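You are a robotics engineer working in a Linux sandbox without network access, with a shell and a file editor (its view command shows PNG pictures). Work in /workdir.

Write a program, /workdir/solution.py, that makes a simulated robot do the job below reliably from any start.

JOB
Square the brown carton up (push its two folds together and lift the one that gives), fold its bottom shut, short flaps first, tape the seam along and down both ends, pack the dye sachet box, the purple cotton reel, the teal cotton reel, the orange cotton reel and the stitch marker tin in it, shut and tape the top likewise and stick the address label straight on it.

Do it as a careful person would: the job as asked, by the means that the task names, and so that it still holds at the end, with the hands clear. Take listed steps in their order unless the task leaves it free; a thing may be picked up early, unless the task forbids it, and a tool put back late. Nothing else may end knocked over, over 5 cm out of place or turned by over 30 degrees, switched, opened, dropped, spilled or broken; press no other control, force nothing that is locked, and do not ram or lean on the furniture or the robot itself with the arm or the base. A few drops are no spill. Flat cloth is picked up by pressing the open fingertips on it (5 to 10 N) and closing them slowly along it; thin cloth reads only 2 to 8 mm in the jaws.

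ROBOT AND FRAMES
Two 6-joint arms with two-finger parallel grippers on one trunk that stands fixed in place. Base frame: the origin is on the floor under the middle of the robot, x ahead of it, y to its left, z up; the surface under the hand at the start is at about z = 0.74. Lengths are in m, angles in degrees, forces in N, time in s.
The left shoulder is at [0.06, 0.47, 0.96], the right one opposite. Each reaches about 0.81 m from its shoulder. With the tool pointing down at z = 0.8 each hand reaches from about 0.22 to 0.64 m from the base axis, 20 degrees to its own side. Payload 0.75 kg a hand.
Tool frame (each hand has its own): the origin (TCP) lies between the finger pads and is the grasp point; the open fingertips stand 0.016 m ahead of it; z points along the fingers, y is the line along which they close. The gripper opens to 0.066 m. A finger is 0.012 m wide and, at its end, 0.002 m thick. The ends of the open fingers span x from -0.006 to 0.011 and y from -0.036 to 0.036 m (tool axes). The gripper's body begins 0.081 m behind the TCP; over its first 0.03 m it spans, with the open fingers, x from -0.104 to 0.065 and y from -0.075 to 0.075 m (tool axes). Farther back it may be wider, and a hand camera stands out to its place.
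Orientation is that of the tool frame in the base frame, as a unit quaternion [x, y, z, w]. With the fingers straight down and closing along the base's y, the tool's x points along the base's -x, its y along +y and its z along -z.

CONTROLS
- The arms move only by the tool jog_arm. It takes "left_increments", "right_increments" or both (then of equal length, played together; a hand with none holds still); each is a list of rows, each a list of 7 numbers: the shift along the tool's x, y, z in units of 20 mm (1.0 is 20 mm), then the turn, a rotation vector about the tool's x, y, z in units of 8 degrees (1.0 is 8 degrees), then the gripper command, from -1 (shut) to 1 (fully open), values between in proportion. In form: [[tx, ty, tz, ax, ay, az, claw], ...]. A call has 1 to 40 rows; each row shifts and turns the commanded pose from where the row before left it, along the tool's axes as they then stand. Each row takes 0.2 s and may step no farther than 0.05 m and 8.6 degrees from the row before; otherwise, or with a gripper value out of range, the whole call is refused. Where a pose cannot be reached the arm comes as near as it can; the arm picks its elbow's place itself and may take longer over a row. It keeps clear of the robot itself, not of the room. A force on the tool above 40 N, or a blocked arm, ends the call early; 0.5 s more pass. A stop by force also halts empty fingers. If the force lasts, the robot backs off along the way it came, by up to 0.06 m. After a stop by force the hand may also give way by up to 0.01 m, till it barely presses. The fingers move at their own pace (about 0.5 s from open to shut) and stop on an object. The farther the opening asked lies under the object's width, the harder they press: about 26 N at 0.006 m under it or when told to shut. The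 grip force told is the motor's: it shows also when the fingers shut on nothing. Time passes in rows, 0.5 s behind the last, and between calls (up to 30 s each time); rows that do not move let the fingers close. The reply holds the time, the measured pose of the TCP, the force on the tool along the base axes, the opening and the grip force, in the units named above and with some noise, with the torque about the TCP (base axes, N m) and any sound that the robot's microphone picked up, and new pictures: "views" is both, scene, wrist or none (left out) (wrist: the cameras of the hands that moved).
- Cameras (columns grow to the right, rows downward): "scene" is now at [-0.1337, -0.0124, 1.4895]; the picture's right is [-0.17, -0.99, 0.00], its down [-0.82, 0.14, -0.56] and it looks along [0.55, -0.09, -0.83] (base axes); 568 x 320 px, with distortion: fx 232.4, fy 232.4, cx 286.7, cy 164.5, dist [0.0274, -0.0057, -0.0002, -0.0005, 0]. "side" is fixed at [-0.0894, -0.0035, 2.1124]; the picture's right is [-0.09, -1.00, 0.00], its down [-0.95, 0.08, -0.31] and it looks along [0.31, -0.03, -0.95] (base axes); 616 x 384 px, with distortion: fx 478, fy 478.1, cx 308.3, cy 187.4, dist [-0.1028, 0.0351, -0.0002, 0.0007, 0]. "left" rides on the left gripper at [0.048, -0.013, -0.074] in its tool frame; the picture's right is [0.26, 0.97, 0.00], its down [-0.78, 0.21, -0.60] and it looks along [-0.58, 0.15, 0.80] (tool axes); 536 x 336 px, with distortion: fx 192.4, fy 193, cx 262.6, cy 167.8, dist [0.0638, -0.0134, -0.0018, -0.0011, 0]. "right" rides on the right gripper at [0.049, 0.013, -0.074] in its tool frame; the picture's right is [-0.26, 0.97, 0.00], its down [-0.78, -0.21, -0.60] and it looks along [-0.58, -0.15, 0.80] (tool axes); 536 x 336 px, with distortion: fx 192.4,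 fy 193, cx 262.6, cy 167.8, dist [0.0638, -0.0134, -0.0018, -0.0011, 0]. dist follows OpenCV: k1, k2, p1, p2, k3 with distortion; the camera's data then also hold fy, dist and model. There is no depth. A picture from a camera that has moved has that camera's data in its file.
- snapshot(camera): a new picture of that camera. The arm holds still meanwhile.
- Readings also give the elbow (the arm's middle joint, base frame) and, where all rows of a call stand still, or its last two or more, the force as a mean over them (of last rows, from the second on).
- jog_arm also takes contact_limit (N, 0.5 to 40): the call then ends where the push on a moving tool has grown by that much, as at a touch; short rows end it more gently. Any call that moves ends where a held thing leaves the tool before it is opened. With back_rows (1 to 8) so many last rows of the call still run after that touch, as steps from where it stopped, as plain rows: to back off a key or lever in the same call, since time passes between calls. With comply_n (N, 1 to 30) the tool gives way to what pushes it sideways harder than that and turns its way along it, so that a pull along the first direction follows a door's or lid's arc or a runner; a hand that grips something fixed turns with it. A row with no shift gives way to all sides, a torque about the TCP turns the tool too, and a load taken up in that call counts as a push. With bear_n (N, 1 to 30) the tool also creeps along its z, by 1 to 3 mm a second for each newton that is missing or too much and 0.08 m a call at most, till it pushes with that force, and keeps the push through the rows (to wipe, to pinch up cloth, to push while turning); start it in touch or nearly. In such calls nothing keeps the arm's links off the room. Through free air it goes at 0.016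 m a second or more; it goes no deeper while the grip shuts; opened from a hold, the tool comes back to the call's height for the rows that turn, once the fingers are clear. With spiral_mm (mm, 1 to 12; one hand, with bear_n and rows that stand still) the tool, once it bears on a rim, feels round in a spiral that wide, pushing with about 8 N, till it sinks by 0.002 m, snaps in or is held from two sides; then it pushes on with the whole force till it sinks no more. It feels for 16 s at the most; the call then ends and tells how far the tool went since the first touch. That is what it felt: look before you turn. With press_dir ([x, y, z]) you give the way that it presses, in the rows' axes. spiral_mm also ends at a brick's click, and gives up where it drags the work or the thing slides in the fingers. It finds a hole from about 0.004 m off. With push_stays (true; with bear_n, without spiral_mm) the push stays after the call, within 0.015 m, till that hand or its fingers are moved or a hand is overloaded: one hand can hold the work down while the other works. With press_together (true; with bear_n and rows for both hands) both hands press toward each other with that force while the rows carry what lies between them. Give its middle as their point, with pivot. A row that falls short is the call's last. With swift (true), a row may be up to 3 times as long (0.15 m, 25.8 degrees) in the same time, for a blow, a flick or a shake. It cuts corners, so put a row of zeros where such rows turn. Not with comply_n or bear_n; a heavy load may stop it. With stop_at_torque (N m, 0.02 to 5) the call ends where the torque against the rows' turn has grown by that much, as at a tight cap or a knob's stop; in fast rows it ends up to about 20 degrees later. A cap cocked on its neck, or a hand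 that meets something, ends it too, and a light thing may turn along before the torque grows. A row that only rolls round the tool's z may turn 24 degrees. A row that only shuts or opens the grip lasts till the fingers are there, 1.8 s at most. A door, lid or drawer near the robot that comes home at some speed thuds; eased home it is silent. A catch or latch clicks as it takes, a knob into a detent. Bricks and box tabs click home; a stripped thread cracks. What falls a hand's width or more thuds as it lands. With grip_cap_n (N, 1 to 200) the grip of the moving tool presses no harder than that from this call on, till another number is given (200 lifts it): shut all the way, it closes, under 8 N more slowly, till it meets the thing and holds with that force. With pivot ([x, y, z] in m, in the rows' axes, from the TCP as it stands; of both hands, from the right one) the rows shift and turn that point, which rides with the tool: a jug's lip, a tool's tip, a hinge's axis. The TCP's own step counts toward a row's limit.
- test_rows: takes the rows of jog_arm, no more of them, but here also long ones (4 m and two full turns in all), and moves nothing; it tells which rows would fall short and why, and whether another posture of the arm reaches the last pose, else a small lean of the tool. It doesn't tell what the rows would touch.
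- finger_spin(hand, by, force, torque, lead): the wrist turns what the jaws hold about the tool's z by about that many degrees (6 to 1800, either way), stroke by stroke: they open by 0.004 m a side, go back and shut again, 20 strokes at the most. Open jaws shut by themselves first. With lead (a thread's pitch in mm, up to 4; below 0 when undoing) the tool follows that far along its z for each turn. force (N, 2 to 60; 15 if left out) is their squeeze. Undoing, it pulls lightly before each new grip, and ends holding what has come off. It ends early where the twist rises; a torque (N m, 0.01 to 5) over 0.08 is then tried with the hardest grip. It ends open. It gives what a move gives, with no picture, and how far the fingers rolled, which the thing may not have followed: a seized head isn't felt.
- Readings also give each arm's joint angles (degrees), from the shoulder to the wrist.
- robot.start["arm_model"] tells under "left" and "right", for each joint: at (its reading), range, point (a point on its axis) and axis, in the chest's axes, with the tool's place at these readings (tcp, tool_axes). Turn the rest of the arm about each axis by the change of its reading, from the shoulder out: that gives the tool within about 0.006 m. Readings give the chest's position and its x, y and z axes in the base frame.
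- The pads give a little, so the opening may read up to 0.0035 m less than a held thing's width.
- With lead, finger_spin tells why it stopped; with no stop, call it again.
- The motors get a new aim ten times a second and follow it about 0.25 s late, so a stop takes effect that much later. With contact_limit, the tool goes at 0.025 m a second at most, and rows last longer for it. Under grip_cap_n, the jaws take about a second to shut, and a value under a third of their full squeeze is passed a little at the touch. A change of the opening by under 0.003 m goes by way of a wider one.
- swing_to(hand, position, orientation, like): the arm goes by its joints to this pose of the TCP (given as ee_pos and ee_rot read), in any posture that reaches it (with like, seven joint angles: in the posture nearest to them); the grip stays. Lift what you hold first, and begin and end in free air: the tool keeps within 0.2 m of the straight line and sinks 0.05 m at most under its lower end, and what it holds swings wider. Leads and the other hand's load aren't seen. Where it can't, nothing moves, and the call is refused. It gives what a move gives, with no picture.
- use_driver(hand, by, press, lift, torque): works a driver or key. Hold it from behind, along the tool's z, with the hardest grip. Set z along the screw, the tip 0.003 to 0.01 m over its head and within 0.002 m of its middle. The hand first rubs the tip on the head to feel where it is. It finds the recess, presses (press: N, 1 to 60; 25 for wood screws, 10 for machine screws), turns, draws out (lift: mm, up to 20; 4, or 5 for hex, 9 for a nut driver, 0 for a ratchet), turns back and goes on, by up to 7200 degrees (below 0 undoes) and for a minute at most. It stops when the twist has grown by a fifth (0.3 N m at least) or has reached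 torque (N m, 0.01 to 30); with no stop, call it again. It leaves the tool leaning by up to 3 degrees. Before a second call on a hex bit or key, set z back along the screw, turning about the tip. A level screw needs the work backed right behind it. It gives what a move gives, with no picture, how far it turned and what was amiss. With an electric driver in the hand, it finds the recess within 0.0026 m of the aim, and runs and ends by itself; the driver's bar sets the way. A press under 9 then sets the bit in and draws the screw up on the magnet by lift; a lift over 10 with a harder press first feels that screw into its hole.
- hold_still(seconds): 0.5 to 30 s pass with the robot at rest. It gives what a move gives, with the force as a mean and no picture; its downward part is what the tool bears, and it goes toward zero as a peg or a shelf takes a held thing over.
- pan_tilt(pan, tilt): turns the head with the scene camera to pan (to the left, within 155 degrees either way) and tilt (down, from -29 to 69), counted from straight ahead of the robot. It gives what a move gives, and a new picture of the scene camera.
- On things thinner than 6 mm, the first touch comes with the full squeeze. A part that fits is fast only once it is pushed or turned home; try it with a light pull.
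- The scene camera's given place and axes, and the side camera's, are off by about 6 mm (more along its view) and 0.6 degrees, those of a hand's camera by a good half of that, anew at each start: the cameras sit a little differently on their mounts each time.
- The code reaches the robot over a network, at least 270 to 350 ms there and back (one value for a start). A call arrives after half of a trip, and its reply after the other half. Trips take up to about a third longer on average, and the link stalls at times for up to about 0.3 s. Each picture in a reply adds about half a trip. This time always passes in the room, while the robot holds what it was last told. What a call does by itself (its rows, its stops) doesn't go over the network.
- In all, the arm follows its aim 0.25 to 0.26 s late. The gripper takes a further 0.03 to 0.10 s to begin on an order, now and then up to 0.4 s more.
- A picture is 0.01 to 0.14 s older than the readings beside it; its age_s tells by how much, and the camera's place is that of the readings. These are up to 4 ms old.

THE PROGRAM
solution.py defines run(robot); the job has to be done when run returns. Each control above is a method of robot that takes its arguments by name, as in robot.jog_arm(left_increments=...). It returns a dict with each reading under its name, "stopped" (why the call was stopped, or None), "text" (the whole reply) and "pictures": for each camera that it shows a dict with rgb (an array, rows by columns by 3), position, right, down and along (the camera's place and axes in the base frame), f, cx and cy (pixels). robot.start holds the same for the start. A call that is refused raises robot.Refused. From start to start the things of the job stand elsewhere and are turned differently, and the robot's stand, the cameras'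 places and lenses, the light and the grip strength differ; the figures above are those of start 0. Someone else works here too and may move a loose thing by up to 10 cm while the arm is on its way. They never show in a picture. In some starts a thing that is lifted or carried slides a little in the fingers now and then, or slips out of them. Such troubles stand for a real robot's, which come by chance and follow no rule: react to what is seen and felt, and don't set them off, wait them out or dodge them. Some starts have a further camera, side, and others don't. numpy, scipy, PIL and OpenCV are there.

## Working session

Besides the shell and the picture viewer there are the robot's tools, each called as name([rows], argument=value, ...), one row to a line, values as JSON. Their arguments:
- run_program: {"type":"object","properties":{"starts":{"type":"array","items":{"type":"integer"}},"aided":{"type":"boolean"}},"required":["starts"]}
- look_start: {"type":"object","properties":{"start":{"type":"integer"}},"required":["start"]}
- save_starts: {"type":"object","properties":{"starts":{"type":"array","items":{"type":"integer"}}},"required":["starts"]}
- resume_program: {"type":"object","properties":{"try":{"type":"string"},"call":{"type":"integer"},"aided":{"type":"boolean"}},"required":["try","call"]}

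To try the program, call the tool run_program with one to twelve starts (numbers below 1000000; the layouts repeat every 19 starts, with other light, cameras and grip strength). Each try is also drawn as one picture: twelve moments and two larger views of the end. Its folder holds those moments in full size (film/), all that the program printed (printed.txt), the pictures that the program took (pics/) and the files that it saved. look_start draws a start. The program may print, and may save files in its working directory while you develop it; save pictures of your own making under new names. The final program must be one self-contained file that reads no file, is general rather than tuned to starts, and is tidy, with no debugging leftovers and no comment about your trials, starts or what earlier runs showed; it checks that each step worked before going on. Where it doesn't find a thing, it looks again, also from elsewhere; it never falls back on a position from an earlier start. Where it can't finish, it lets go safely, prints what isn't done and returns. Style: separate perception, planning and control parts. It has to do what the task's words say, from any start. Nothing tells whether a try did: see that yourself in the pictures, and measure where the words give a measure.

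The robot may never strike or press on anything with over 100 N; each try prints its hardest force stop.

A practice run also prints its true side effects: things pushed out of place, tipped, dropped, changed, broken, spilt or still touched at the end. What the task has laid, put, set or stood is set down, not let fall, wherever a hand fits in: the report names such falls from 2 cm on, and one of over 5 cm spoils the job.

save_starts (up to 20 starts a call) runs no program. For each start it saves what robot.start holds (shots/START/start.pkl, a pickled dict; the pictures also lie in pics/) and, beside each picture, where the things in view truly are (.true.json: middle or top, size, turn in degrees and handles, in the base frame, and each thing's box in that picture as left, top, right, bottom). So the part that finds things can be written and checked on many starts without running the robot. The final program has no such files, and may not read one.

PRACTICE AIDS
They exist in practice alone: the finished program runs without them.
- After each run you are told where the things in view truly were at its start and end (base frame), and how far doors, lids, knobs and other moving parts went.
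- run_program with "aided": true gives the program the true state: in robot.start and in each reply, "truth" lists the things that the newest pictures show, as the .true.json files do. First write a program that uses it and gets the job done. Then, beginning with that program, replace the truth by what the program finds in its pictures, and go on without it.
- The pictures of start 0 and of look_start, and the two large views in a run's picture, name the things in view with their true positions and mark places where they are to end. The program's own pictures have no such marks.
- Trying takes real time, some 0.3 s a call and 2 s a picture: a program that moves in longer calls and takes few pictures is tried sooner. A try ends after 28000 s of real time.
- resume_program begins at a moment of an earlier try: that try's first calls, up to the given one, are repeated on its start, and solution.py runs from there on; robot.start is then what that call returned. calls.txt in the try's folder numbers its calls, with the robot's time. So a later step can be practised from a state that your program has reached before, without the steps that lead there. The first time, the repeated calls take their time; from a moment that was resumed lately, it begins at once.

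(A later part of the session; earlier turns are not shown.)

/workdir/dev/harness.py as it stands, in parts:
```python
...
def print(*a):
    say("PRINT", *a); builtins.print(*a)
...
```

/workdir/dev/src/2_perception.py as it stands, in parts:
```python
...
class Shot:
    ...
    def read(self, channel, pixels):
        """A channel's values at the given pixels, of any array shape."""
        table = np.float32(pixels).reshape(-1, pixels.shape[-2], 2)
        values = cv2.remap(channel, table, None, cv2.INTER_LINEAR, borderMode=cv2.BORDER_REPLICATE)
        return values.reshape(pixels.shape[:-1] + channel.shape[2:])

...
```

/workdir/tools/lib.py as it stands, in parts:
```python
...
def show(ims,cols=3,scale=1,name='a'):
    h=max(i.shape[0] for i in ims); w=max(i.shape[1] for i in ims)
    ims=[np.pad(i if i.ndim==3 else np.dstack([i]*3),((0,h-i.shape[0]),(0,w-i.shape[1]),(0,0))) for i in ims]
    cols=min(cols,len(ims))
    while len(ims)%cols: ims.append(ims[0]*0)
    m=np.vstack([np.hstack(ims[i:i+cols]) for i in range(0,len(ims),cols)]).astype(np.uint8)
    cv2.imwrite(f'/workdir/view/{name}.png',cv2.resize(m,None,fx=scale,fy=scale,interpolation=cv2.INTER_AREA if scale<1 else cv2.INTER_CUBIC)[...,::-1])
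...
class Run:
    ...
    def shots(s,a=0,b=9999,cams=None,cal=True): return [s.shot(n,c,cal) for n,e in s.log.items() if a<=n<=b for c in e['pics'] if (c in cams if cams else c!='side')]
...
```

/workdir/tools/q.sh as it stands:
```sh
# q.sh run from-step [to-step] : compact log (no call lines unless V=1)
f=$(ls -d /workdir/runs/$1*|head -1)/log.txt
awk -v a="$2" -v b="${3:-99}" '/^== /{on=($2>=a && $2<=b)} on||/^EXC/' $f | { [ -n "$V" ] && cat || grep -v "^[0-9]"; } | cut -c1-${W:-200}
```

```bash
cd /workdir; cat dev/x_wall.py; grep -n "TAPE_NEAR_WALL = " -A1 dev/src_old*/3_planning.py | cut -c1-260
```

```text
_roll = Job.roll
def _r(self, stages, pace=GENTLE):
    if stages is not TAPE_NEAR_WALL: return _roll(self, stages, pace)
    for st in stages[1:]:
        _roll(self, stages[:2] if st is stages[1] else [st], pace)
Job.roll = _r
dev/src_old1/3_planning.py:438:TAPE_NEAR_WALL = [(-0.145, 0.005, 45), (-0.138, -0.003, 50), (-0.128, -0.003, 52, (9, -1)), (-0.128, -0.044, 52, (9, 0))]
dev/src_old1/3_planning.py-439-TAPE_CUT = [(-0.126, -0.052, 38, (12, 0))]
--
dev/src_old2/3_planning.py:464:TAPE_NEAR_WALL = [(-0.145, 0.005, 47), (-0.138, 0.0, 54), (-0.128, 0.0, 57, (9, -1)), (-0.128, -0.04, 57, (9, 0))]
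dev/src_old2/3_planning.py-465-TAPE_CUT = [(-0.126, -0.048, 38, (12, 0))]
--
dev/src_old3/3_planning.py:509:TAPE_NEAR_WALL = [(-0.145, 0.005, 47), (-0.138, 0.0, 54), (-0.128, 0.0, 57, (11, -1), 0.004), (-0.128, -0.04, 57, (11, 0), 0.004)]
dev/src_old3/3_planning.py-510-TAPE_CUT = [(-0.126, -0.048, 38, (12, 0), 0.004)]
--
dev/src_old4/3_planning.py:574:TAPE_NEAR_WALL = [(-0.145, 0.005, 47), (-0.138, 0.0, 54), (-0.128, 0.0, 57, (11, -1), 0.004), (-0.128, -0.04, 57, (11, 0), 0.004)]
dev/src_old4/3_planning.py-575-TAPE_CUT = [(-0.126, -0.048, 38, (12, 0), 0.004)]
--
dev/src_old5/3_planning.py:582:TAPE_NEAR_WALL = [(-0.145, 0.003, 47), (-0.142, -0.012, 56, (0, 0), 0.003, 8), (-0.128, -0.012, 58, (8, -1), 0.003, 8),
dev/src_old5/3_planning.py-583-                  (-0.128, -0.044, 58, (8, 0), 0.003, 8)]
--
dev/src_old6/3_planning.py:582:TAPE_NEAR_WALL = [(-0.145, 0.006, 47), (-0.142, 0.002, 56, (0, 0), 0.003, 8), (-0.128, 0.002, 58, (9, -1), 0.003, 8),
dev/src_old6/3_planning.py-583-                  (-0.128, -0.04, 58, (9, 0), 0.003, 8)]
--
dev/src_old7/3_planning.py:605:TAPE_NEAR_WALL = [(-0.145, 0.006, 47), (-0.142, 0.002, 56, (0, 0), 0.003, 8), (-0.128, 0.002, 58, (9, -1), 0.003, 8),
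dev/src_old7/3_planning.py-606-                  (-0.128, -0.04, 58, (9, 0), 0.003, 8)]
```

```bash
cd /workdir; V=1 W=230 tools/q.sh 115_start260 14 14 | grep -v "lane\|confirm in\|before \|None 0\|TRUE" | head -48; grep -n "^GUN_\|^ROLL\|^HALF_\|^WALL\|^CARD\|^FLAP" dev/src/1_geometry.py
```

```text
== 14 tape the top (call 414)
    tape gun ([0.375, -0.689], 13) 0.79
417 t942 take_gun:2543 jog_ | r [ 0.327 -0.723  0.81 ] e[ 2 -4 -1] r0.2
    tape gun ([0.377, -0.687], 13) 0.67
419 t945 take_gun:2547 jog_ | r [ 0.327 -0.723  0.775] e[ 1 -4 -1] r0.2
420 t946 take_gun:2548 jog_ | r [ 0.325 -0.721  0.776] e[ 0 -3  0] r0.6
421 t947 take_gun:2548 jog_ | r [ 0.327 -0.717  0.777] e[1 2 1] r0.7
422 t949 take_gun:2548 jog_ | r [ 0.325 -0.717  0.774] e[-1  1 -2] r0.4
423 t950 take_gun:2549 jog_ | r [ 0.324 -0.716  0.752] e[-2  2 -2] r0.3
424 t951 take_gun:2549 jog_ | r [ 0.324 -0.717  0.752] e[-1  2 -2] r0.3
425 t952 take_gun:2549 jog_ | r [ 0.324 -0.717  0.754] e[-1  2  0] r0.3
      touch r -1.1
426 t954 take_gun:2550 jog_ | r [ 0.324 -0.719  0.761] e[-1 -1  0] r0.5
427 t956 take:2310 jog_ | r [ 0.324 -0.72   0.762] e[-1 -1  1] r0.5 o0.0218
428 t961 take:2316 jog_ | r [ 0.325 -0.719  0.927] e[ 0  0 -4] r0.5 o0.0218
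432 t972 lay_tape:2627 jog_ | l [ 0.275 -0.039  0.923] e[-2 -2  3] r0.2
433 t975 lay_tape:2628 jog_ | l [ 0.274 -0.036  0.86 ] e[-3  0  0] r0.6 F[-1  3 20] T0.17
434 t979 roll:2610 jog_ | r [ 0.479 -0.216  1.004] e[ 0 -1  2] r0.2 o0.0218
   >> roller [142  -6 -36] believed [146  -1 -33] lean -2 []
      gun fit [-0.0052 -0.0004 -0.0039  0.0461 -1.2663 -0.0117] [53, 37] 0.9111111111111111
438 t984 roll:2610 jog_ | r [ 0.466 -0.195  1.041] e[-8  9  0] r1.6 F[  6  -2 -11] T0.98 o0.0227
    TEXT heard: rip, rip
   >> roller [124  -7  -1] believed [112   0   1] lean -0 ['rip', 'rip']
440 t993 roll:2610 jog_ | r [ 0.332 -0.073  1.058] e[ 0 -2 -1] r0.4 F[-1 -7  1] T0.14 o0.0218
    TEXT heard: rip, rip, rip, rip
   >> roller [ -2 -11  14] believed [ 0 -1 14] lean 15 ['rip', 'rip', 'rip', 'rip']
442 t996 lay_tape:2635 jog_ | l [ 0.261 -0.022  0.922] e[-1  1  2] r0.5
444 t1007 lay_tape:2637 jog_ | l [ 0.378 -0.037  0.86 ] e[-4 -2  1] r0.6 F[-3  3 23] T0.24
445 t1014 roll:2610 jog_ | r [0.2   0.047 1.047] e[-2 -3 -2] r1.2 F[  0 -13  -7] T0.55 o0.0218
    TEXT heard: rip, rip, rip
   >> roller [-143  -14   12] believed [-143   -4    9] lean 25 ['rip', 'rip', 'rip']
447 t1022 roll:2610 jog_ | r [0.162 0.085 0.949] e[32 -7 14] r8.2 F[-3  4  8] T1.41 o0.0229
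    TEXT heard: rip
   >> roller [-74   8  16] believed [-84  15  -5] lean 71 ['rip']
449 t1026 roll:2610 jog_ | r [0.221 0.051 0.999] e[ 40 -13  27] r11.0 F[-2 12  8] T1.61 o0.0230
    TEXT heard: rip
   >> roller [-44  14  15] believed [-58  22   0] lean 53 ['rip']
451 t1030 roll:2610 jog_ | r [0.173 0.074 1.079] e[ 0 -3  4] r1.2 o0.0220
    TEXT heard: rip
   >> roller [-159  -33   52] believed [-151    0   53] lean 31 ['rip']
454 t1038 lay_tape:2643 jog_ | l [ 0.403 -0.016  0.913] e[ 0 -3  4] r0.5
456 t1049 set_down:2322 jog_ | r [ 0.325 -0.721  0.773] e[ 1 -3  0] r0.5 o0.0218
457 t1050 set_down:2324 jog_ | r [ 0.324 -0.719  0.758] e[-1 -1 -3] r0.3 o0.0218
458 t1052 set_down:2327 jog_ | r [ 0.324 -0.72   0.758] e[-1 -2 -3] r0.3
459 t1056 put_back:2334 jog_ | r [ 0.364 -0.711  0.91 ] e[ 1 -2 -1] r0.3
    tape gun ([0.378, -0.686], 13) 0.78
461 t1058 look_at:2297 jog_ | l [ 0.404 -0.016  0.921] e[ 1 -2 12] r1.3 | r [ 0.365 -0.711  0.911] e[ 2 -2  0] r0.4
   carton [ 0.3385 -0.097   0.792 ] -43.1 92.1 [90. 90. 90. 90.]
212:CARD = 0.003
213:HALF_LENGTH, HALF_WIDTH = 0.113, 0.078
214:WALL, FLAP = 0.101, 0.076
224:GUN_SIZE = (0.31, 0.125, 0.058)
225:GUN_HUB, GUN_HANDLE, GUN_ROLLER = np.array([[0.04, 0.007, 0], [-0.093, -0.017, 0], [0.139, -0.048, 0]])
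226:ROLL_RADIUS, ROLLER_RADIUS = 0.055, 0.015
```

```bash
cd /workdir; V=1 W=200 tools/q.sh 115_start259 2 4 | grep -v "lane\|confirm in\|before \|None 0" | head -70
```

```text
== 2 fold the bottom's short flaps (call 167)
169 t356 approach:2156 jog_ | l [0.306 0.174 1.025] e[ 0 -2  1] r0.4 o0.0580 | r [ 0.309 -0.193  1.024] e[0 1 0] r0.2 o0.0580
170 t358 approach:2157 jog_ | l [0.306 0.173 0.975] e[ 0 -3  0] r0.1 o0.0580 | r [ 0.309 -0.194  0.975] e[0 1 1] r0.4 o0.0580
171 t359 approach:2158 jog_ | l [0.305 0.176 0.975] e[-1  0  1] r0.3 o0.0580
173 t364 fold_short_flaps:2503 jog_ | l [0.311 0.097 0.912] e[ 5 -1  5] r0.8 o0.0580 | r [ 0.312 -0.115  0.914] e[4 2 7] r0.9 o0.0580
174 t367 fold_short_flaps:2504 jog_ | l [0.313 0.102 0.909] e[6 3 2] r0.5 o0.0054 | r [ 0.315 -0.12   0.91 ] e[ 6 -3  3] r1.4 o0.0056
175 t373 fold_short_flaps:2509 jog_ | l [ 0.253 -0.019  0.909] e[-2 -2  2] r0.5 o0.0050 | r [ 0.42  -0.166  0.91 ] e[ 5 -5  3] r0.8 o0.0056
176 t376 fold_short_flaps:2510 jog_ | l [0.212 0.024 0.978] e[3 0 4] r0.5 o0.0502 | r [ 0.461 -0.203  0.975] e[0 0 1] r0.4 o0.0496
177 t378 look_at:2297 jog_ | l [0.211 0.025 0.978] e[3 0 3] r0.7 | r [ 0.462 -0.203  0.975] e[0 0 1] r0.5
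   carton [ 0.3295 -0.0979  0.8665] -42.5 87.7 [-0. 98. -0. 98.]
== 3 fold the bottom's long flaps (call 181)
183 t390 approach:2156 jog_ | l [0.402 0.021 1.035] e[ 2 -2  3] r0.2 | r [ 0.263 -0.213  1.039] e[0 2 2] r0.2
184 t392 approach:2157 jog_ | l [ 0.404 -0.013  0.984] e[-1 -2  2] r0.4 | r [ 0.255 -0.18   0.99 ] e[1 0 2] r0.3
185 t393 approach:2158 jog_ | l [ 0.405 -0.011  0.985] e[ 0 -1  3] r0.7
186 t395 approach:2158 jog_ | l [ 0.405 -0.01   0.976] e[ 0  1 -6] r0.5
187 t396 approach:2158 jog_ | l [ 0.405 -0.01   0.991] e[0 0 9] r1.0
189 t403 bend_long_flaps:2518 jog_ | l [ 0.348 -0.078  0.929] e[-4 -4 -2] r0.6 F[ 2 -5  7] T0.39 | r [ 0.31  -0.121  0.929] e[-1 -2 -7] r1.0 F[1 1 4] T0.29
190 t406 bend_long_flaps:2519 jog_ | l [ 0.386 -0.002  1.041] e[1 0 5] r0.9 | r [ 0.278 -0.19   1.04 ] e[ 1  1 -1] r0.3
191 t408 look_at:2297 jog_ | l [ 0.386 -0.002  1.041] e[1 0 5] r0.8 | r [ 0.278 -0.19   1.04 ] e[1 1 0] r0.3
   carton [ 0.3748 -0.0573  0.8665] -42.0 86.3 [43. 98. 40. 98.]
== 4 tape the bottom (call 195)
    tape gun ([0.356, -0.556], 0) 0.39
198 t428 take_gun:2543 jog_ | r [ 0.301 -0.574  0.813] e[ 0 -1  2] r0.4
    tape gun ([0.355, -0.555], 0) 0.39
200 t431 take_gun:2547 jog_ | r [ 0.302 -0.574  0.777] e[ 1 -1  1] r0.2
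201 t432 take_gun:2549 jog_ | r [ 0.3   -0.573  0.758] e[-1 -1  2] r0.5
202 t434 take_gun:2549 jog_ | r [ 0.3   -0.573  0.757] e[-1  0  1] r0.5
203 t434 take_gun:2549 jog_ | r [ 0.3   -0.573  0.757] e[-1  0  1] r0.4
204 t436 take_gun:2549 jog_ | r [ 0.3   -0.573  0.759] e[-1  0  3] r0.2
      touch r -0.6
205 t436 take_gun:2550 jog_ | r [ 0.301 -0.574  0.761] e[ 0 -1  0] r0.6
206 t439 take:2310 jog_ | r [ 0.302 -0.573  0.762] e[1 0 1] r0.3 o0.0216
207 t443 take:2316 jog_ | r [ 0.302 -0.572  0.933] e[1 1 2] r0.3 o0.0216
211 t455 lay_tape:2627 jog_ | l [ 0.309 -0.004  0.995] e[-2 -4  0] r0.2
212 t458 lay_tape:2628 jog_ | l [ 0.308 -0.001  0.932] e[-2 -1 -2] r2.1 F[-3  3 21] T0.80
213 t462 roll:2610 jog_ | r [ 0.516 -0.172  1.077] e[0 1 0] r0.2 o0.0216
   >> roller [139  -1 -47] believed [144   0 -35] lean -1 []
      gun fit [-0.0072 -0.0002 -0.0014  0.0323  1.4543  0.0707] [44, 37] 0.7160493827160493
217 t466 roll:2610 jog_ | r [ 0.499 -0.151  1.118] e[-10  15   1] r2.0 F[  0  -5 -10] T1.06 o0.0232
   >> roller [122   3  -9] believed [105   3   2] lean 2 []
219 t476 roll:2610 jog_ | r [ 0.396 -0.057  1.125] e[ 31 -22 -10] r5.0 F[  3 -15  -7] T1.18 o0.0232
   >> roller [74 -6  5] believed [53 -4  7] lean 27 []
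221 t478 lay_tape:2635 jog_ | l [0.296 0.011 0.997] e[ 0 -3  3] r0.4
223 t489 lay_tape:2637 jog_ | l [0.415 0.007 0.902] e[ -1   4 -32] r3.7 F[ 2 -1  3] T0.13
224 t496 roll:2610 jog_ | r [0.303 0.056 1.14 ] e[ 71 -27  15] r7.8 F[ 10 -21  -5] T2.19 o0.0276
   >> roller [-15  28  46] believed [-46  21  36] lean 44 []
226 t503 roll:2610 jog_ | r [0.239 0.106 1.036] e[ 80 -19  25] r14.9 F[ 8  0 10] T2.24 o0.0288
   >> roller [-8 29 70] believed [-29  25  25] lean 84 []
228 t507 roll:2610 jog_ | r [0.292 0.069 1.069] e[ 82 -29  21] r13.4 F[ 9 13  3] T1.74 o0.0268
   >> roller [23 31 23] believed [-9 25  0] lean 62 []
230 t510 roll:2610 jog_ | r [0.305 0.083 1.063] e[102  -6 -76] r18.5 o0.0234
    TEXT stopped in row 7 (right hand): the arm was blocked; the commanded pose is now the measured one
231 t511 roll:2610 swin | l [0.433 0.025 0.896] e[0 0 0] r0.2
232 t512 roll:2610 swin | r [0.307 0.082 1.065] e[ 2 -1  2] r1.3 o0.0228
PRINT Trying again: stopped in row 7 (right hand): the arm was blocked.
   @ tape:2616 lay_tape:2641 roll:2610
233 t514 let_go:2169 jog_ | l [0.434 0.025 0.896] e[0 0 1] r0.2
234 t516 let_go:2173 jog_ | l [0.433 0.038 0.988] e[ 0 -1  5] r0.7
236 t529 set_down:2322 jog_ | r [ 0.302 -0.573  0.775] e[1 0 2] r0.7 o0.0218
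237 t530 set_down:2324 jog_ | r [ 0.301 -0.572  0.763] e[0 1 2] r0.2 o0.0218
238 t532 set_down:2327 jog_ | r [ 0.301 -0.572  0.761] e[0 1 0] r0.3
239 t535 put_back:2334 jog_ | r [ 0.341 -0.573  0.912] e[0 0 1] r0.2
    tape gun ([0.366, -0.554], 0) 0.38
243 t548 look_at:2297 jog_ | l [0.298 0.579 1.06 ] e[-2 -1  0] r0.2 | r [ 0.3   -0.582  1.061] e[ 0 -2  1] r0.2
   carton [ 0.3015 -0.0195  0.8665] -14.5 91.6 [90. 90. 90. 90.]
248 t557 look_at:2297 jog_ | l [0.33  0.082 1.018] e[ 0 -4 -1] r0.5 | r [ 0.331 -0.197  1.02 ] e[1 3 1] r0.3
   tape [0. 0. 0.]
    tape gun ([0.365, -0.554], 0) 0.39
256 t578 take_gun:2543 jog_ | r [ 0.31  -0.571  0.812] e[0 0 1] r0.1
    tape gun ([0.363, -0.556], -2) 0.37
```

```bash
cd /workdir; grep -n "def locate_carton" -B2 -A40 dev/src/2_perception.py; grep -n "def taped_shares" -A32 dev/src/2_perception.py; grep -n "def locate_gun" -A28 dev/src/2_perception.py; grep -n "def within_reach" -A16 dev/src/1_geometry.py
```

```text
457-
458-
459:def locate_carton(shots, guesses):
460-    """The carton as the pictures show it, starting from the first of the guesses that leads there; else None."""
461-    for (radius, turns), guess in itertools.product(((0.02, range(-8, 9, 4)), (0.16, range(-40, 41, 5))), guesses):
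462-        start = search_carton(shots, guess, radius, turns)
463-        flaps = [1e-3 if guess.lying or guess.upper == SHUT else 3 if abs(angle) < 10 else 10 for angle in guess.upper]
464-
465-        def varied(values):
466-            moved = nudged(start, *values[:3])
467-            return replace(moved, skew=start.skew + values[3], upper=tuple(np.round(start.upper + values[4:], 2))).resting()
468-
469-        spread = np.array([0.015, 0.015, 5, 6] + flaps)
470-        values, misfits = fit_outline(shots, lambda values: varied(values).panels(), spread, (16, 10, 6, 3))
471-        if confirmed(shots, varied(values), misfits):
472-            return varied(values)
473-    return None
474-
475-
476-def taped_shares(shots, rim):
477-    """How much of the tape's lane is warmer than the card beside it: down the -x end, along the seam and down the +x end."""
478-    across, down = np.linspace(-0.012, 0.012, 5), np.linspace(-0.015, -0.04, 6)
479-    lanes = [(grid((-HALF_LENGTH,), across, down), -X), (grid(np.linspace(-0.1, 0.1, 21), across, (0,)), Z),
480-             (grid((HALF_LENGTH,), across, down), X)]
481-    shares = []
482-    for points, normal in lanes:
483-        taped = np.zeros(len(points), bool)
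484-        for shot in shots:
485-            if unit(apply(inverse(rim), shot.eye) - points.mean(axis=0)) @ normal > 0.15:
486-                lane, *beside = (shot.at(shot.warmth, apply(rim, points + aside * Y)) for aside in (0, -0.048, 0.048))
487-                taped |= lane > np.maximum(np.median(beside, axis=1).max(), 0.17) + 0.04
488-                say("      lane", shot.name, normal, np.percentile(lane, (5, 50, 95)).round(2), np.median(beside, axis=1).round(2))  #DEV
489-        shares.append(taped.mean())
490-    return np.array(shares)
491-
492-
493-def locate_gun(shots, tcp, grip):
494-    """How the hand at tcp holds the gun, as the TCP's pose in the gun's frame; None if it does not show."""
495-    def varied(values):
496-        return shift(*origin(grip) + values[:3]) @ spin(values[3:]) @ shift(*-origin(grip)) @ grip
497-
498-    spread = np.array([0.004, 0.002, 0.004, 0.7, 5, 0.7])
499-    values, misfits = fit_outline(shots, lambda values: gun_blocks(tcp @ inverse(varied(values))), spread, (20, 12, 6, 3))
476:def taped_shares(shots, rim):
477-    """How much of the tape's lane is warmer than the card beside it: down the -x end, along the seam and down the +x end."""
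478-    across, down = np.linspace(-0.012, 0.012, 5), np.linspace(-0.015, -0.04, 6)
479-    lanes = [(grid((-HALF_LENGTH,), across, down), -X), (grid(np.linspace(-0.1, 0.1, 21), across, (0,)), Z),
480-             (grid((HALF_LENGTH,), across, down), X)]
481-    shares = []
482-    for points, normal in lanes:
483-        taped = np.zeros(len(points), bool)
484-        for shot in shots:
485-            if unit(apply(inverse(rim), shot.eye) - points.mean(axis=0)) @ normal > 0.15:
486-                lane, *beside = (shot.at(shot.warmth, apply(rim, points + aside * Y)) for aside in (0, -0.048, 0.048))
487-                taped |= lane > np.maximum(np.median(beside, axis=1).max(), 0.17) + 0.04
488-                say("      lane", shot.name, normal, np.percentile(lane, (5, 50, 95)).round(2), np.median(beside, axis=1).round(2))  #DEV
489-        shares.append(taped.mean())
490-    return np.array(shares)
491-
492-
493-def locate_gun(shots, tcp, grip):
494-    """How the hand at tcp holds the gun, as the TCP's pose in the gun's frame; None if it does not show."""
495-    def varied(values):
496-        return shift(*origin(grip) + values[:3]) @ spin(values[3:]) @ shift(*-origin(grip)) @ grip
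497-
498-    spread = np.array([0.004, 0.002, 0.004, 0.7, 5, 0.7])
499-    values, misfits = fit_outline(shots, lambda values: gun_blocks(tcp @ inverse(varied(values))), spread, (20, 12, 6, 3))
500-    close = np.abs(np.concatenate(misfits)) < 2
501-    say("      gun fit", values, [len(m) for m in misfits], close.mean())  #DEV
502-    return varied(values) if close.sum() > max(15, 0.6 * len(close)) else None
503-
504-
505-def locate_label(shots, frame, tilting):
506-    """The label's pose in a frame near which it is expected, in front of card; None if it does not show."""
507-    def build(values):
508-        return [Box(frame @ placed(*values[:4]) @ spin([*values[4:], 0]), np.array([*LABEL_HALF, 1e-4]))]
493:def locate_gun(shots, tcp, grip):
494-    """How the hand at tcp holds the gun, as the TCP's pose in the gun's frame; None if it does not show."""
495-    def varied(values):
496-        return shift(*origin(grip) + values[:3]) @ spin(values[3:]) @ shift(*-origin(grip)) @ grip
497-
498-    spread = np.array([0.004, 0.002, 0.004, 0.7, 5, 0.7])
499-    values, misfits = fit_outline(shots, lambda values: gun_blocks(tcp @ inverse(varied(values))), spread, (20, 12, 6, 3))
500-    close = np.abs(np.concatenate(misfits)) < 2
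501-    say("      gun fit", values, [len(m) for m in misfits], close.mean())  #DEV
502-    return varied(values) if close.sum() > max(15, 0.6 * len(close)) else None
503-
504-
505-def locate_label(shots, frame, tilting):
506-    """The label's pose in a frame near which it is expected, in front of card; None if it does not show."""
507-    def build(values):
508-        return [Box(frame @ placed(*values[:4]) @ spin([*values[4:], 0]), np.array([*LABEL_HALF, 1e-4]))]
509-
510-    spread = np.array([0.008, 0.008, tilting / 2000, 8, tilting / 2, tilting])
511-    values, misfits = fit_outline(shots, build, spread, (24, 12, 6, 3), sign=-1)
512-    close = np.abs(np.concatenate(misfits)) < 2
513-    say("      label fit", values, [len(m) for m in misfits], close.sum())  #DEV
514-    return placed(*values[:2], 0, values[3]) if close.sum() > max(10, 0.6 * len(close)) else None
515-
516-
517-# ---- Calibration ---------------------------------------------------------------------
518-
519-@dataclass
520-class Calibration:
521-    """How the arms' joints and the cameras differ from what the robot tells, and the cameras' colour gains."""
174:def within_reach(side, pose):
175-    """A pose, drawn a little towards the shoulder if it would stretch the arm out."""
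176-    wrist = origin(pose) - WRIST_TO_TCP * pose[:3, 2] - SHOULDER[side]
177-    return shift(*-np.clip(length(wrist) - LONGEST_SPAN, 0, 0.03) * unit(wrist)) @ pose
178-
179-
180-def joint_margin(joints):
181-    """Degrees left to the nearest end of a joint's range; negative beyond it."""
182-    return min(np.min(joints - JOINT_RANGE[0]), np.min(JOINT_RANGE[1] - joints))
183-
184-
185-@cache
186-def hand_points(opening=FULL_OPENING):
187-    """Points on the outside of a gripper, in its tool frame."""
188-    fingers = [grid((0.0025 - wide, 0.0025 + wide), (-opening / 2 - thick, opening / 2 + thick), (z,))
189-               for z, wide, thick in ((FINGERTIP, 0.006, 0.003), (0.0, 0.01, 0.008), (-0.017, 0.016, 0.016),
190-                                      (-0.033, 0.022, 0.024), (-0.05, 0.028, 0.029), (-0.062, 0.025, 0.029))]
```

```bash
cd /workdir; python3 - <<'EOF'
exec(open('tools/lib.py').read())
R=Run('115_start259')
for n,e in R.log.items():
    if 186<=n<=300 and e['pics']:
        T={t['name']:t for t in e['r'].get('truth',[])}
        print(n,list(e['pics']),e['where'][:1],{k[13:]:round(t['now']) for k,t in T.items() if 'now' in t and 'carton' in k}, T.get('brown carton inside',{}).get('top'))
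S=[s for s in R.shots(192,226)]
print([(s.n,s.name) for s in S])
show([s.rgb for s in S if s.n in (192,193,194,215,216,218,220,225)][:9],3,0.9)
EOF
```

```text
188 ['scene'] ['look:2183'] {'front bottom flap': 0, 'back bottom flap': 0, 'back wall': 92, 'left bottom flap': 103, 'right bottom flap': 103, 'left wall': 88, 'right wall': 88, 'front top flap': 0} [0.325, -0.093, 0.911]
193 ['left'] ['look:2183'] {'left bottom flap': 103, 'front bottom flap': 2, 'left wall': 87, 'back bottom flap': 39, 'back wall': 93, 'right bottom flap': 103, 'left top flap': 0, 'right wall': 87} [0.367, -0.052, 0.911]
194 ['right'] ['look:2183'] {'left bottom flap': 103, 'front bottom flap': 2, 'left wall': 87, 'back bottom flap': 39, 'back wall': 93, 'right bottom flap': 103, 'left top flap': 0, 'right wall': 87} [0.367, -0.052, 0.911]
195 ['scene'] ['look:2183'] {'left bottom flap': 103, 'front bottom flap': 2, 'left wall': 87, 'back bottom flap': 39, 'back wall': 93, 'right bottom flap': 103, 'left top flap': 0, 'right wall': 87} [0.367, -0.052, 0.911]
197 ['right'] ['look:2183'] {'left bottom flap': 103, 'left wall': 87, 'back bottom flap': 39, 'front bottom flap': 2, 'back wall': 93, 'right bottom flap': 103, 'left top flap': 0} [0.367, -0.052, 0.911]
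199 ['right'] ['look:2183'] {'left bottom flap': 103, 'left wall': 87, 'back bottom flap': 39, 'front bottom flap': 2, 'back wall': 93, 'left top flap': 0, 'right bottom flap': 103} [0.367, -0.052, 0.911]
210 ['scene'] ['look:2183'] {'left bottom flap': 103, 'front bottom flap': 2, 'back bottom flap': 39, 'left wall': 87, 'back wall': 93, 'right bottom flap': 103, 'left top flap': 0} [0.367, -0.052, 0.911]
214 ['right'] ['look:2183'] {'left bottom flap': 103, 'left wall': 87, 'back bottom flap': 39, 'back wall': 93, 'front bottom flap': -1, 'left top flap': 0, 'right bottom flap': 103} [0.345, -0.081, 0.911]
215 ['left'] ['look:2183'] {'left bottom flap': 103, 'left wall': 87, 'back bottom flap': 39, 'back wall': 93, 'front bottom flap': -1, 'left top flap': 0, 'right bottom flap': 103} [0.345, -0.081, 0.911]
216 ['scene'] ['look:2183'] {'left bottom flap': 103, 'left wall': 87, 'back bottom flap': 39, 'back wall': 93, 'front bottom flap': -1, 'left top flap': 0, 'right bottom flap': 103} [0.345, -0.081, 0.911]
218 ['right'] ['look:2183'] {'left bottom flap': 103, 'left wall': 87, 'back bottom flap': 39, 'back wall': 93, 'front bottom flap': -1, 'left top flap': 0, 'right bottom flap': 103} [0.344, -0.081, 0.911]
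220 ['right'] ['look:2183'] {'left bottom flap': 107, 'back bottom flap': 43, 'back wall': 92, 'left wall': 88, 'right bottom flap': 103, 'front bottom flap': -1, 'back top flap': 0} [0.309, -0.058, 0.911]
225 ['right'] ['look:2183'] {'right wall': 92, 'right bottom flap': 103, 'right top flap': 0, 'back wall': 88, 'back bottom flap': 60, 'back top flap': 1} [0.286, -0.011, 0.926]
227 ['right'] ['look:2183'] {'right wall': 92, 'right bottom flap': 103, 'right top flap': 0, 'back wall': 88, 'back bottom flap': 70, 'back top flap': 1, 'left bottom flap': 105} [0.285, -0.018, 0.933]
229 ['right'] ['look:2183'] {'right wall': 92, 'right bottom flap': 103, 'back wall': 88, 'back bottom flap': 72, 'right top flap': 0, 'back top flap': 1} [0.302, -0.026, 0.916]
240 ['right'] ['look:2183'] {'back bottom flap': 39, 'right bottom flap': 103, 'right wall': 92, 'back wall': 88, 'front bottom flap': -1, 'left bottom flap': 103, 'right top flap': 0} [0.302, -0.016, 0.911]
245 ['left'] ['look:2183'] {'back bottom flap': 39, 'front bottom flap': -1, 'back wall': 88, 'left bottom flap': 103, 'right bottom flap': 103, 'left wall': 92, 'back top flap': 1, 'front top flap': 0} [0.302, -0.016, 0.911]
246 ['right'] ['look:2183'] {'back bottom flap': 39, 'front bottom flap': -1, 'back wall': 88, 'left bottom flap': 103, 'right bottom flap': 103, 'left wall': 92, 'right wall': 92, 'back top flap': 1} [0.302, -0.016, 0.911]
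247 ['scene'] ['look:2183'] {'back bottom flap': 39, 'front bottom flap': -1, 'back wall': 88, 'left bottom flap': 103, 'right bottom flap': 103, 'left wall': 92, 'right wall': 92, 'back top flap': 1} [0.302, -0.016, 0.911]
250 ['left'] ['look:2183'] {'right wall': 92, 'left wall': 92, 'right bottom flap': 103, 'left bottom flap': 103, 'back bottom flap': 39, 'front bottom flap': -1, 'right top flap': 0, 'left top flap': 1} [0.302, -0.016, 0.911]
251 ['right'] ['look:2183'] {'right wall': 92, 'left wall': 92, 'right bottom flap': 103, 'left bottom flap': 103, 'back bottom flap': 39, 'front bottom flap': -1, 'right top flap': 0, 'left top flap': 1} [0.302, -0.016, 0.911]
252 ['scene'] ['look:2183'] {'right wall': 92, 'left wall': 92, 'right bottom flap': 103, 'left bottom flap': 103, 'back bottom flap': 39, 'front bottom flap': -1, 'right top flap': 0, 'left top flap': 1} [0.302, -0.016, 0.911]
255 ['right'] ['look:2183'] {'left wall': 92, 'left bottom flap': 103, 'back bottom flap': 39, 'left top flap': 1, 'back wall': 88, 'front bottom flap': -1, 'back top flap': 1} [0.302, -0.016, 0.911]
257 ['right'] ['look:2183'] {'left wall': 92, 'left bottom flap': 103, 'back bottom flap': 39, 'left top flap': 1, 'back wall': 88, 'front bottom flap': -1, 'back top flap': 1} [0.302, -0.016, 0.911]
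268 ['scene'] ['look:2183'] {'left bottom flap': 103, 'back bottom flap': 39, 'front bottom flap': -1, 'left wall': 92, 'back wall': 88, 'right bottom flap': 103, 'left top flap': 1} [0.302, -0.016, 0.911]
272 ['right'] ['look:2183'] {'left bottom flap': 103, 'left wall': 92, 'back bottom flap': 91, 'front bottom flap': -1, 'back wall': 88, 'left top flap': 1, 'right bottom flap': 103} [0.302, -0.019, 0.911]
273 ['left'] ['look:2183'] {'left bottom flap': 103, 'left wall': 92, 'back bottom flap': 91, 'front bottom flap': -1, 'back wall': 88, 'left top flap': 1, 'right bottom flap': 103} [0.302, -0.019, 0.911]
274 ['scene'] ['look:2183'] {'left bottom flap': 103, 'left wall': 92, 'back bottom flap': 91, 'front bottom flap': -1, 'back wall': 88, 'left top flap': 1, 'right bottom flap': 103} [0.302, -0.019, 0.911]
276 ['right'] ['look:2183'] {'left bottom flap': 103, 'left wall': 92, 'back bottom flap': 91, 'front bottom flap': -1, 'back wall': 88, 'left top flap': 1, 'right bottom flap': 103} [0.302, -0.019, 0.911]
278 ['right'] ['look:2183'] {'left bottom flap': 113, 'left wall': 92, 'back bottom flap': 91, 'front bottom flap': -1, 'back wall': 88, 'left top flap': 1, 'right bottom flap': 103} [0.302, -0.019, 0.911]
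283 ['right'] ['look:2183'] {'back bottom flap': 91, 'back wall': 88, 'left bottom flap': 106, 'right bottom flap': 103, 'left wall': 92, 'front bottom flap': -1, 'back top flap': 0} [0.302, -0.018, 0.911]
285 ['right'] ['look:2183'] {'back bottom flap': 91, 'back wall': 88, 'left bottom flap': 105, 'right bottom flap': 103, 'left wall': 92, 'front bottom flap': -1, 'back top flap': 0} [0.303, -0.018, 0.911]
287 ['right'] ['look:2183'] {'back bottom flap': 91, 'back wall': 88, 'left bottom flap': 105, 'right bottom flap': 103, 'left wall': 92, 'front bottom flap': -1, 'back top flap': 0} [0.303, -0.018, 0.911]
289 ['right'] ['look:2183'] {'back bottom flap': 91, 'back wall': 88, 'left bottom flap': 105, 'right bottom flap': 103, 'left wall': 92, 'front bottom flap': -1, 'back top flap': 0} [0.303, -0.018, 0.911]
297 ['right'] ['look:2183'] {'back bottom flap': 53, 'left bottom flap': 103, 'back wall': 93, 'left wall': 87, 'right bottom flap': 103, 'front bottom flap': -42, 'back top flap': 0} [0.324, -0.011, 0.911]
300 ['left'] ['look:2183'] {'front bottom flap': -42, 'left bottom flap': 103, 'back bottom flap': 53, 'left wall': 87, 'back wall': 93, 'right bottom flap': 103, 'front top flap': 0, 'left top flap': 1} [0.324, -0.011, 0.911]
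[(193, 'left'), (194, 'right'), (195, 'scene'), (197, 'right'), (199, 'right'), (210, 'scene'), (214, 'right'), (215, 'left'), (216, 'scene'), (218, 'right'), (220, 'right'), (225, 'right')]
```

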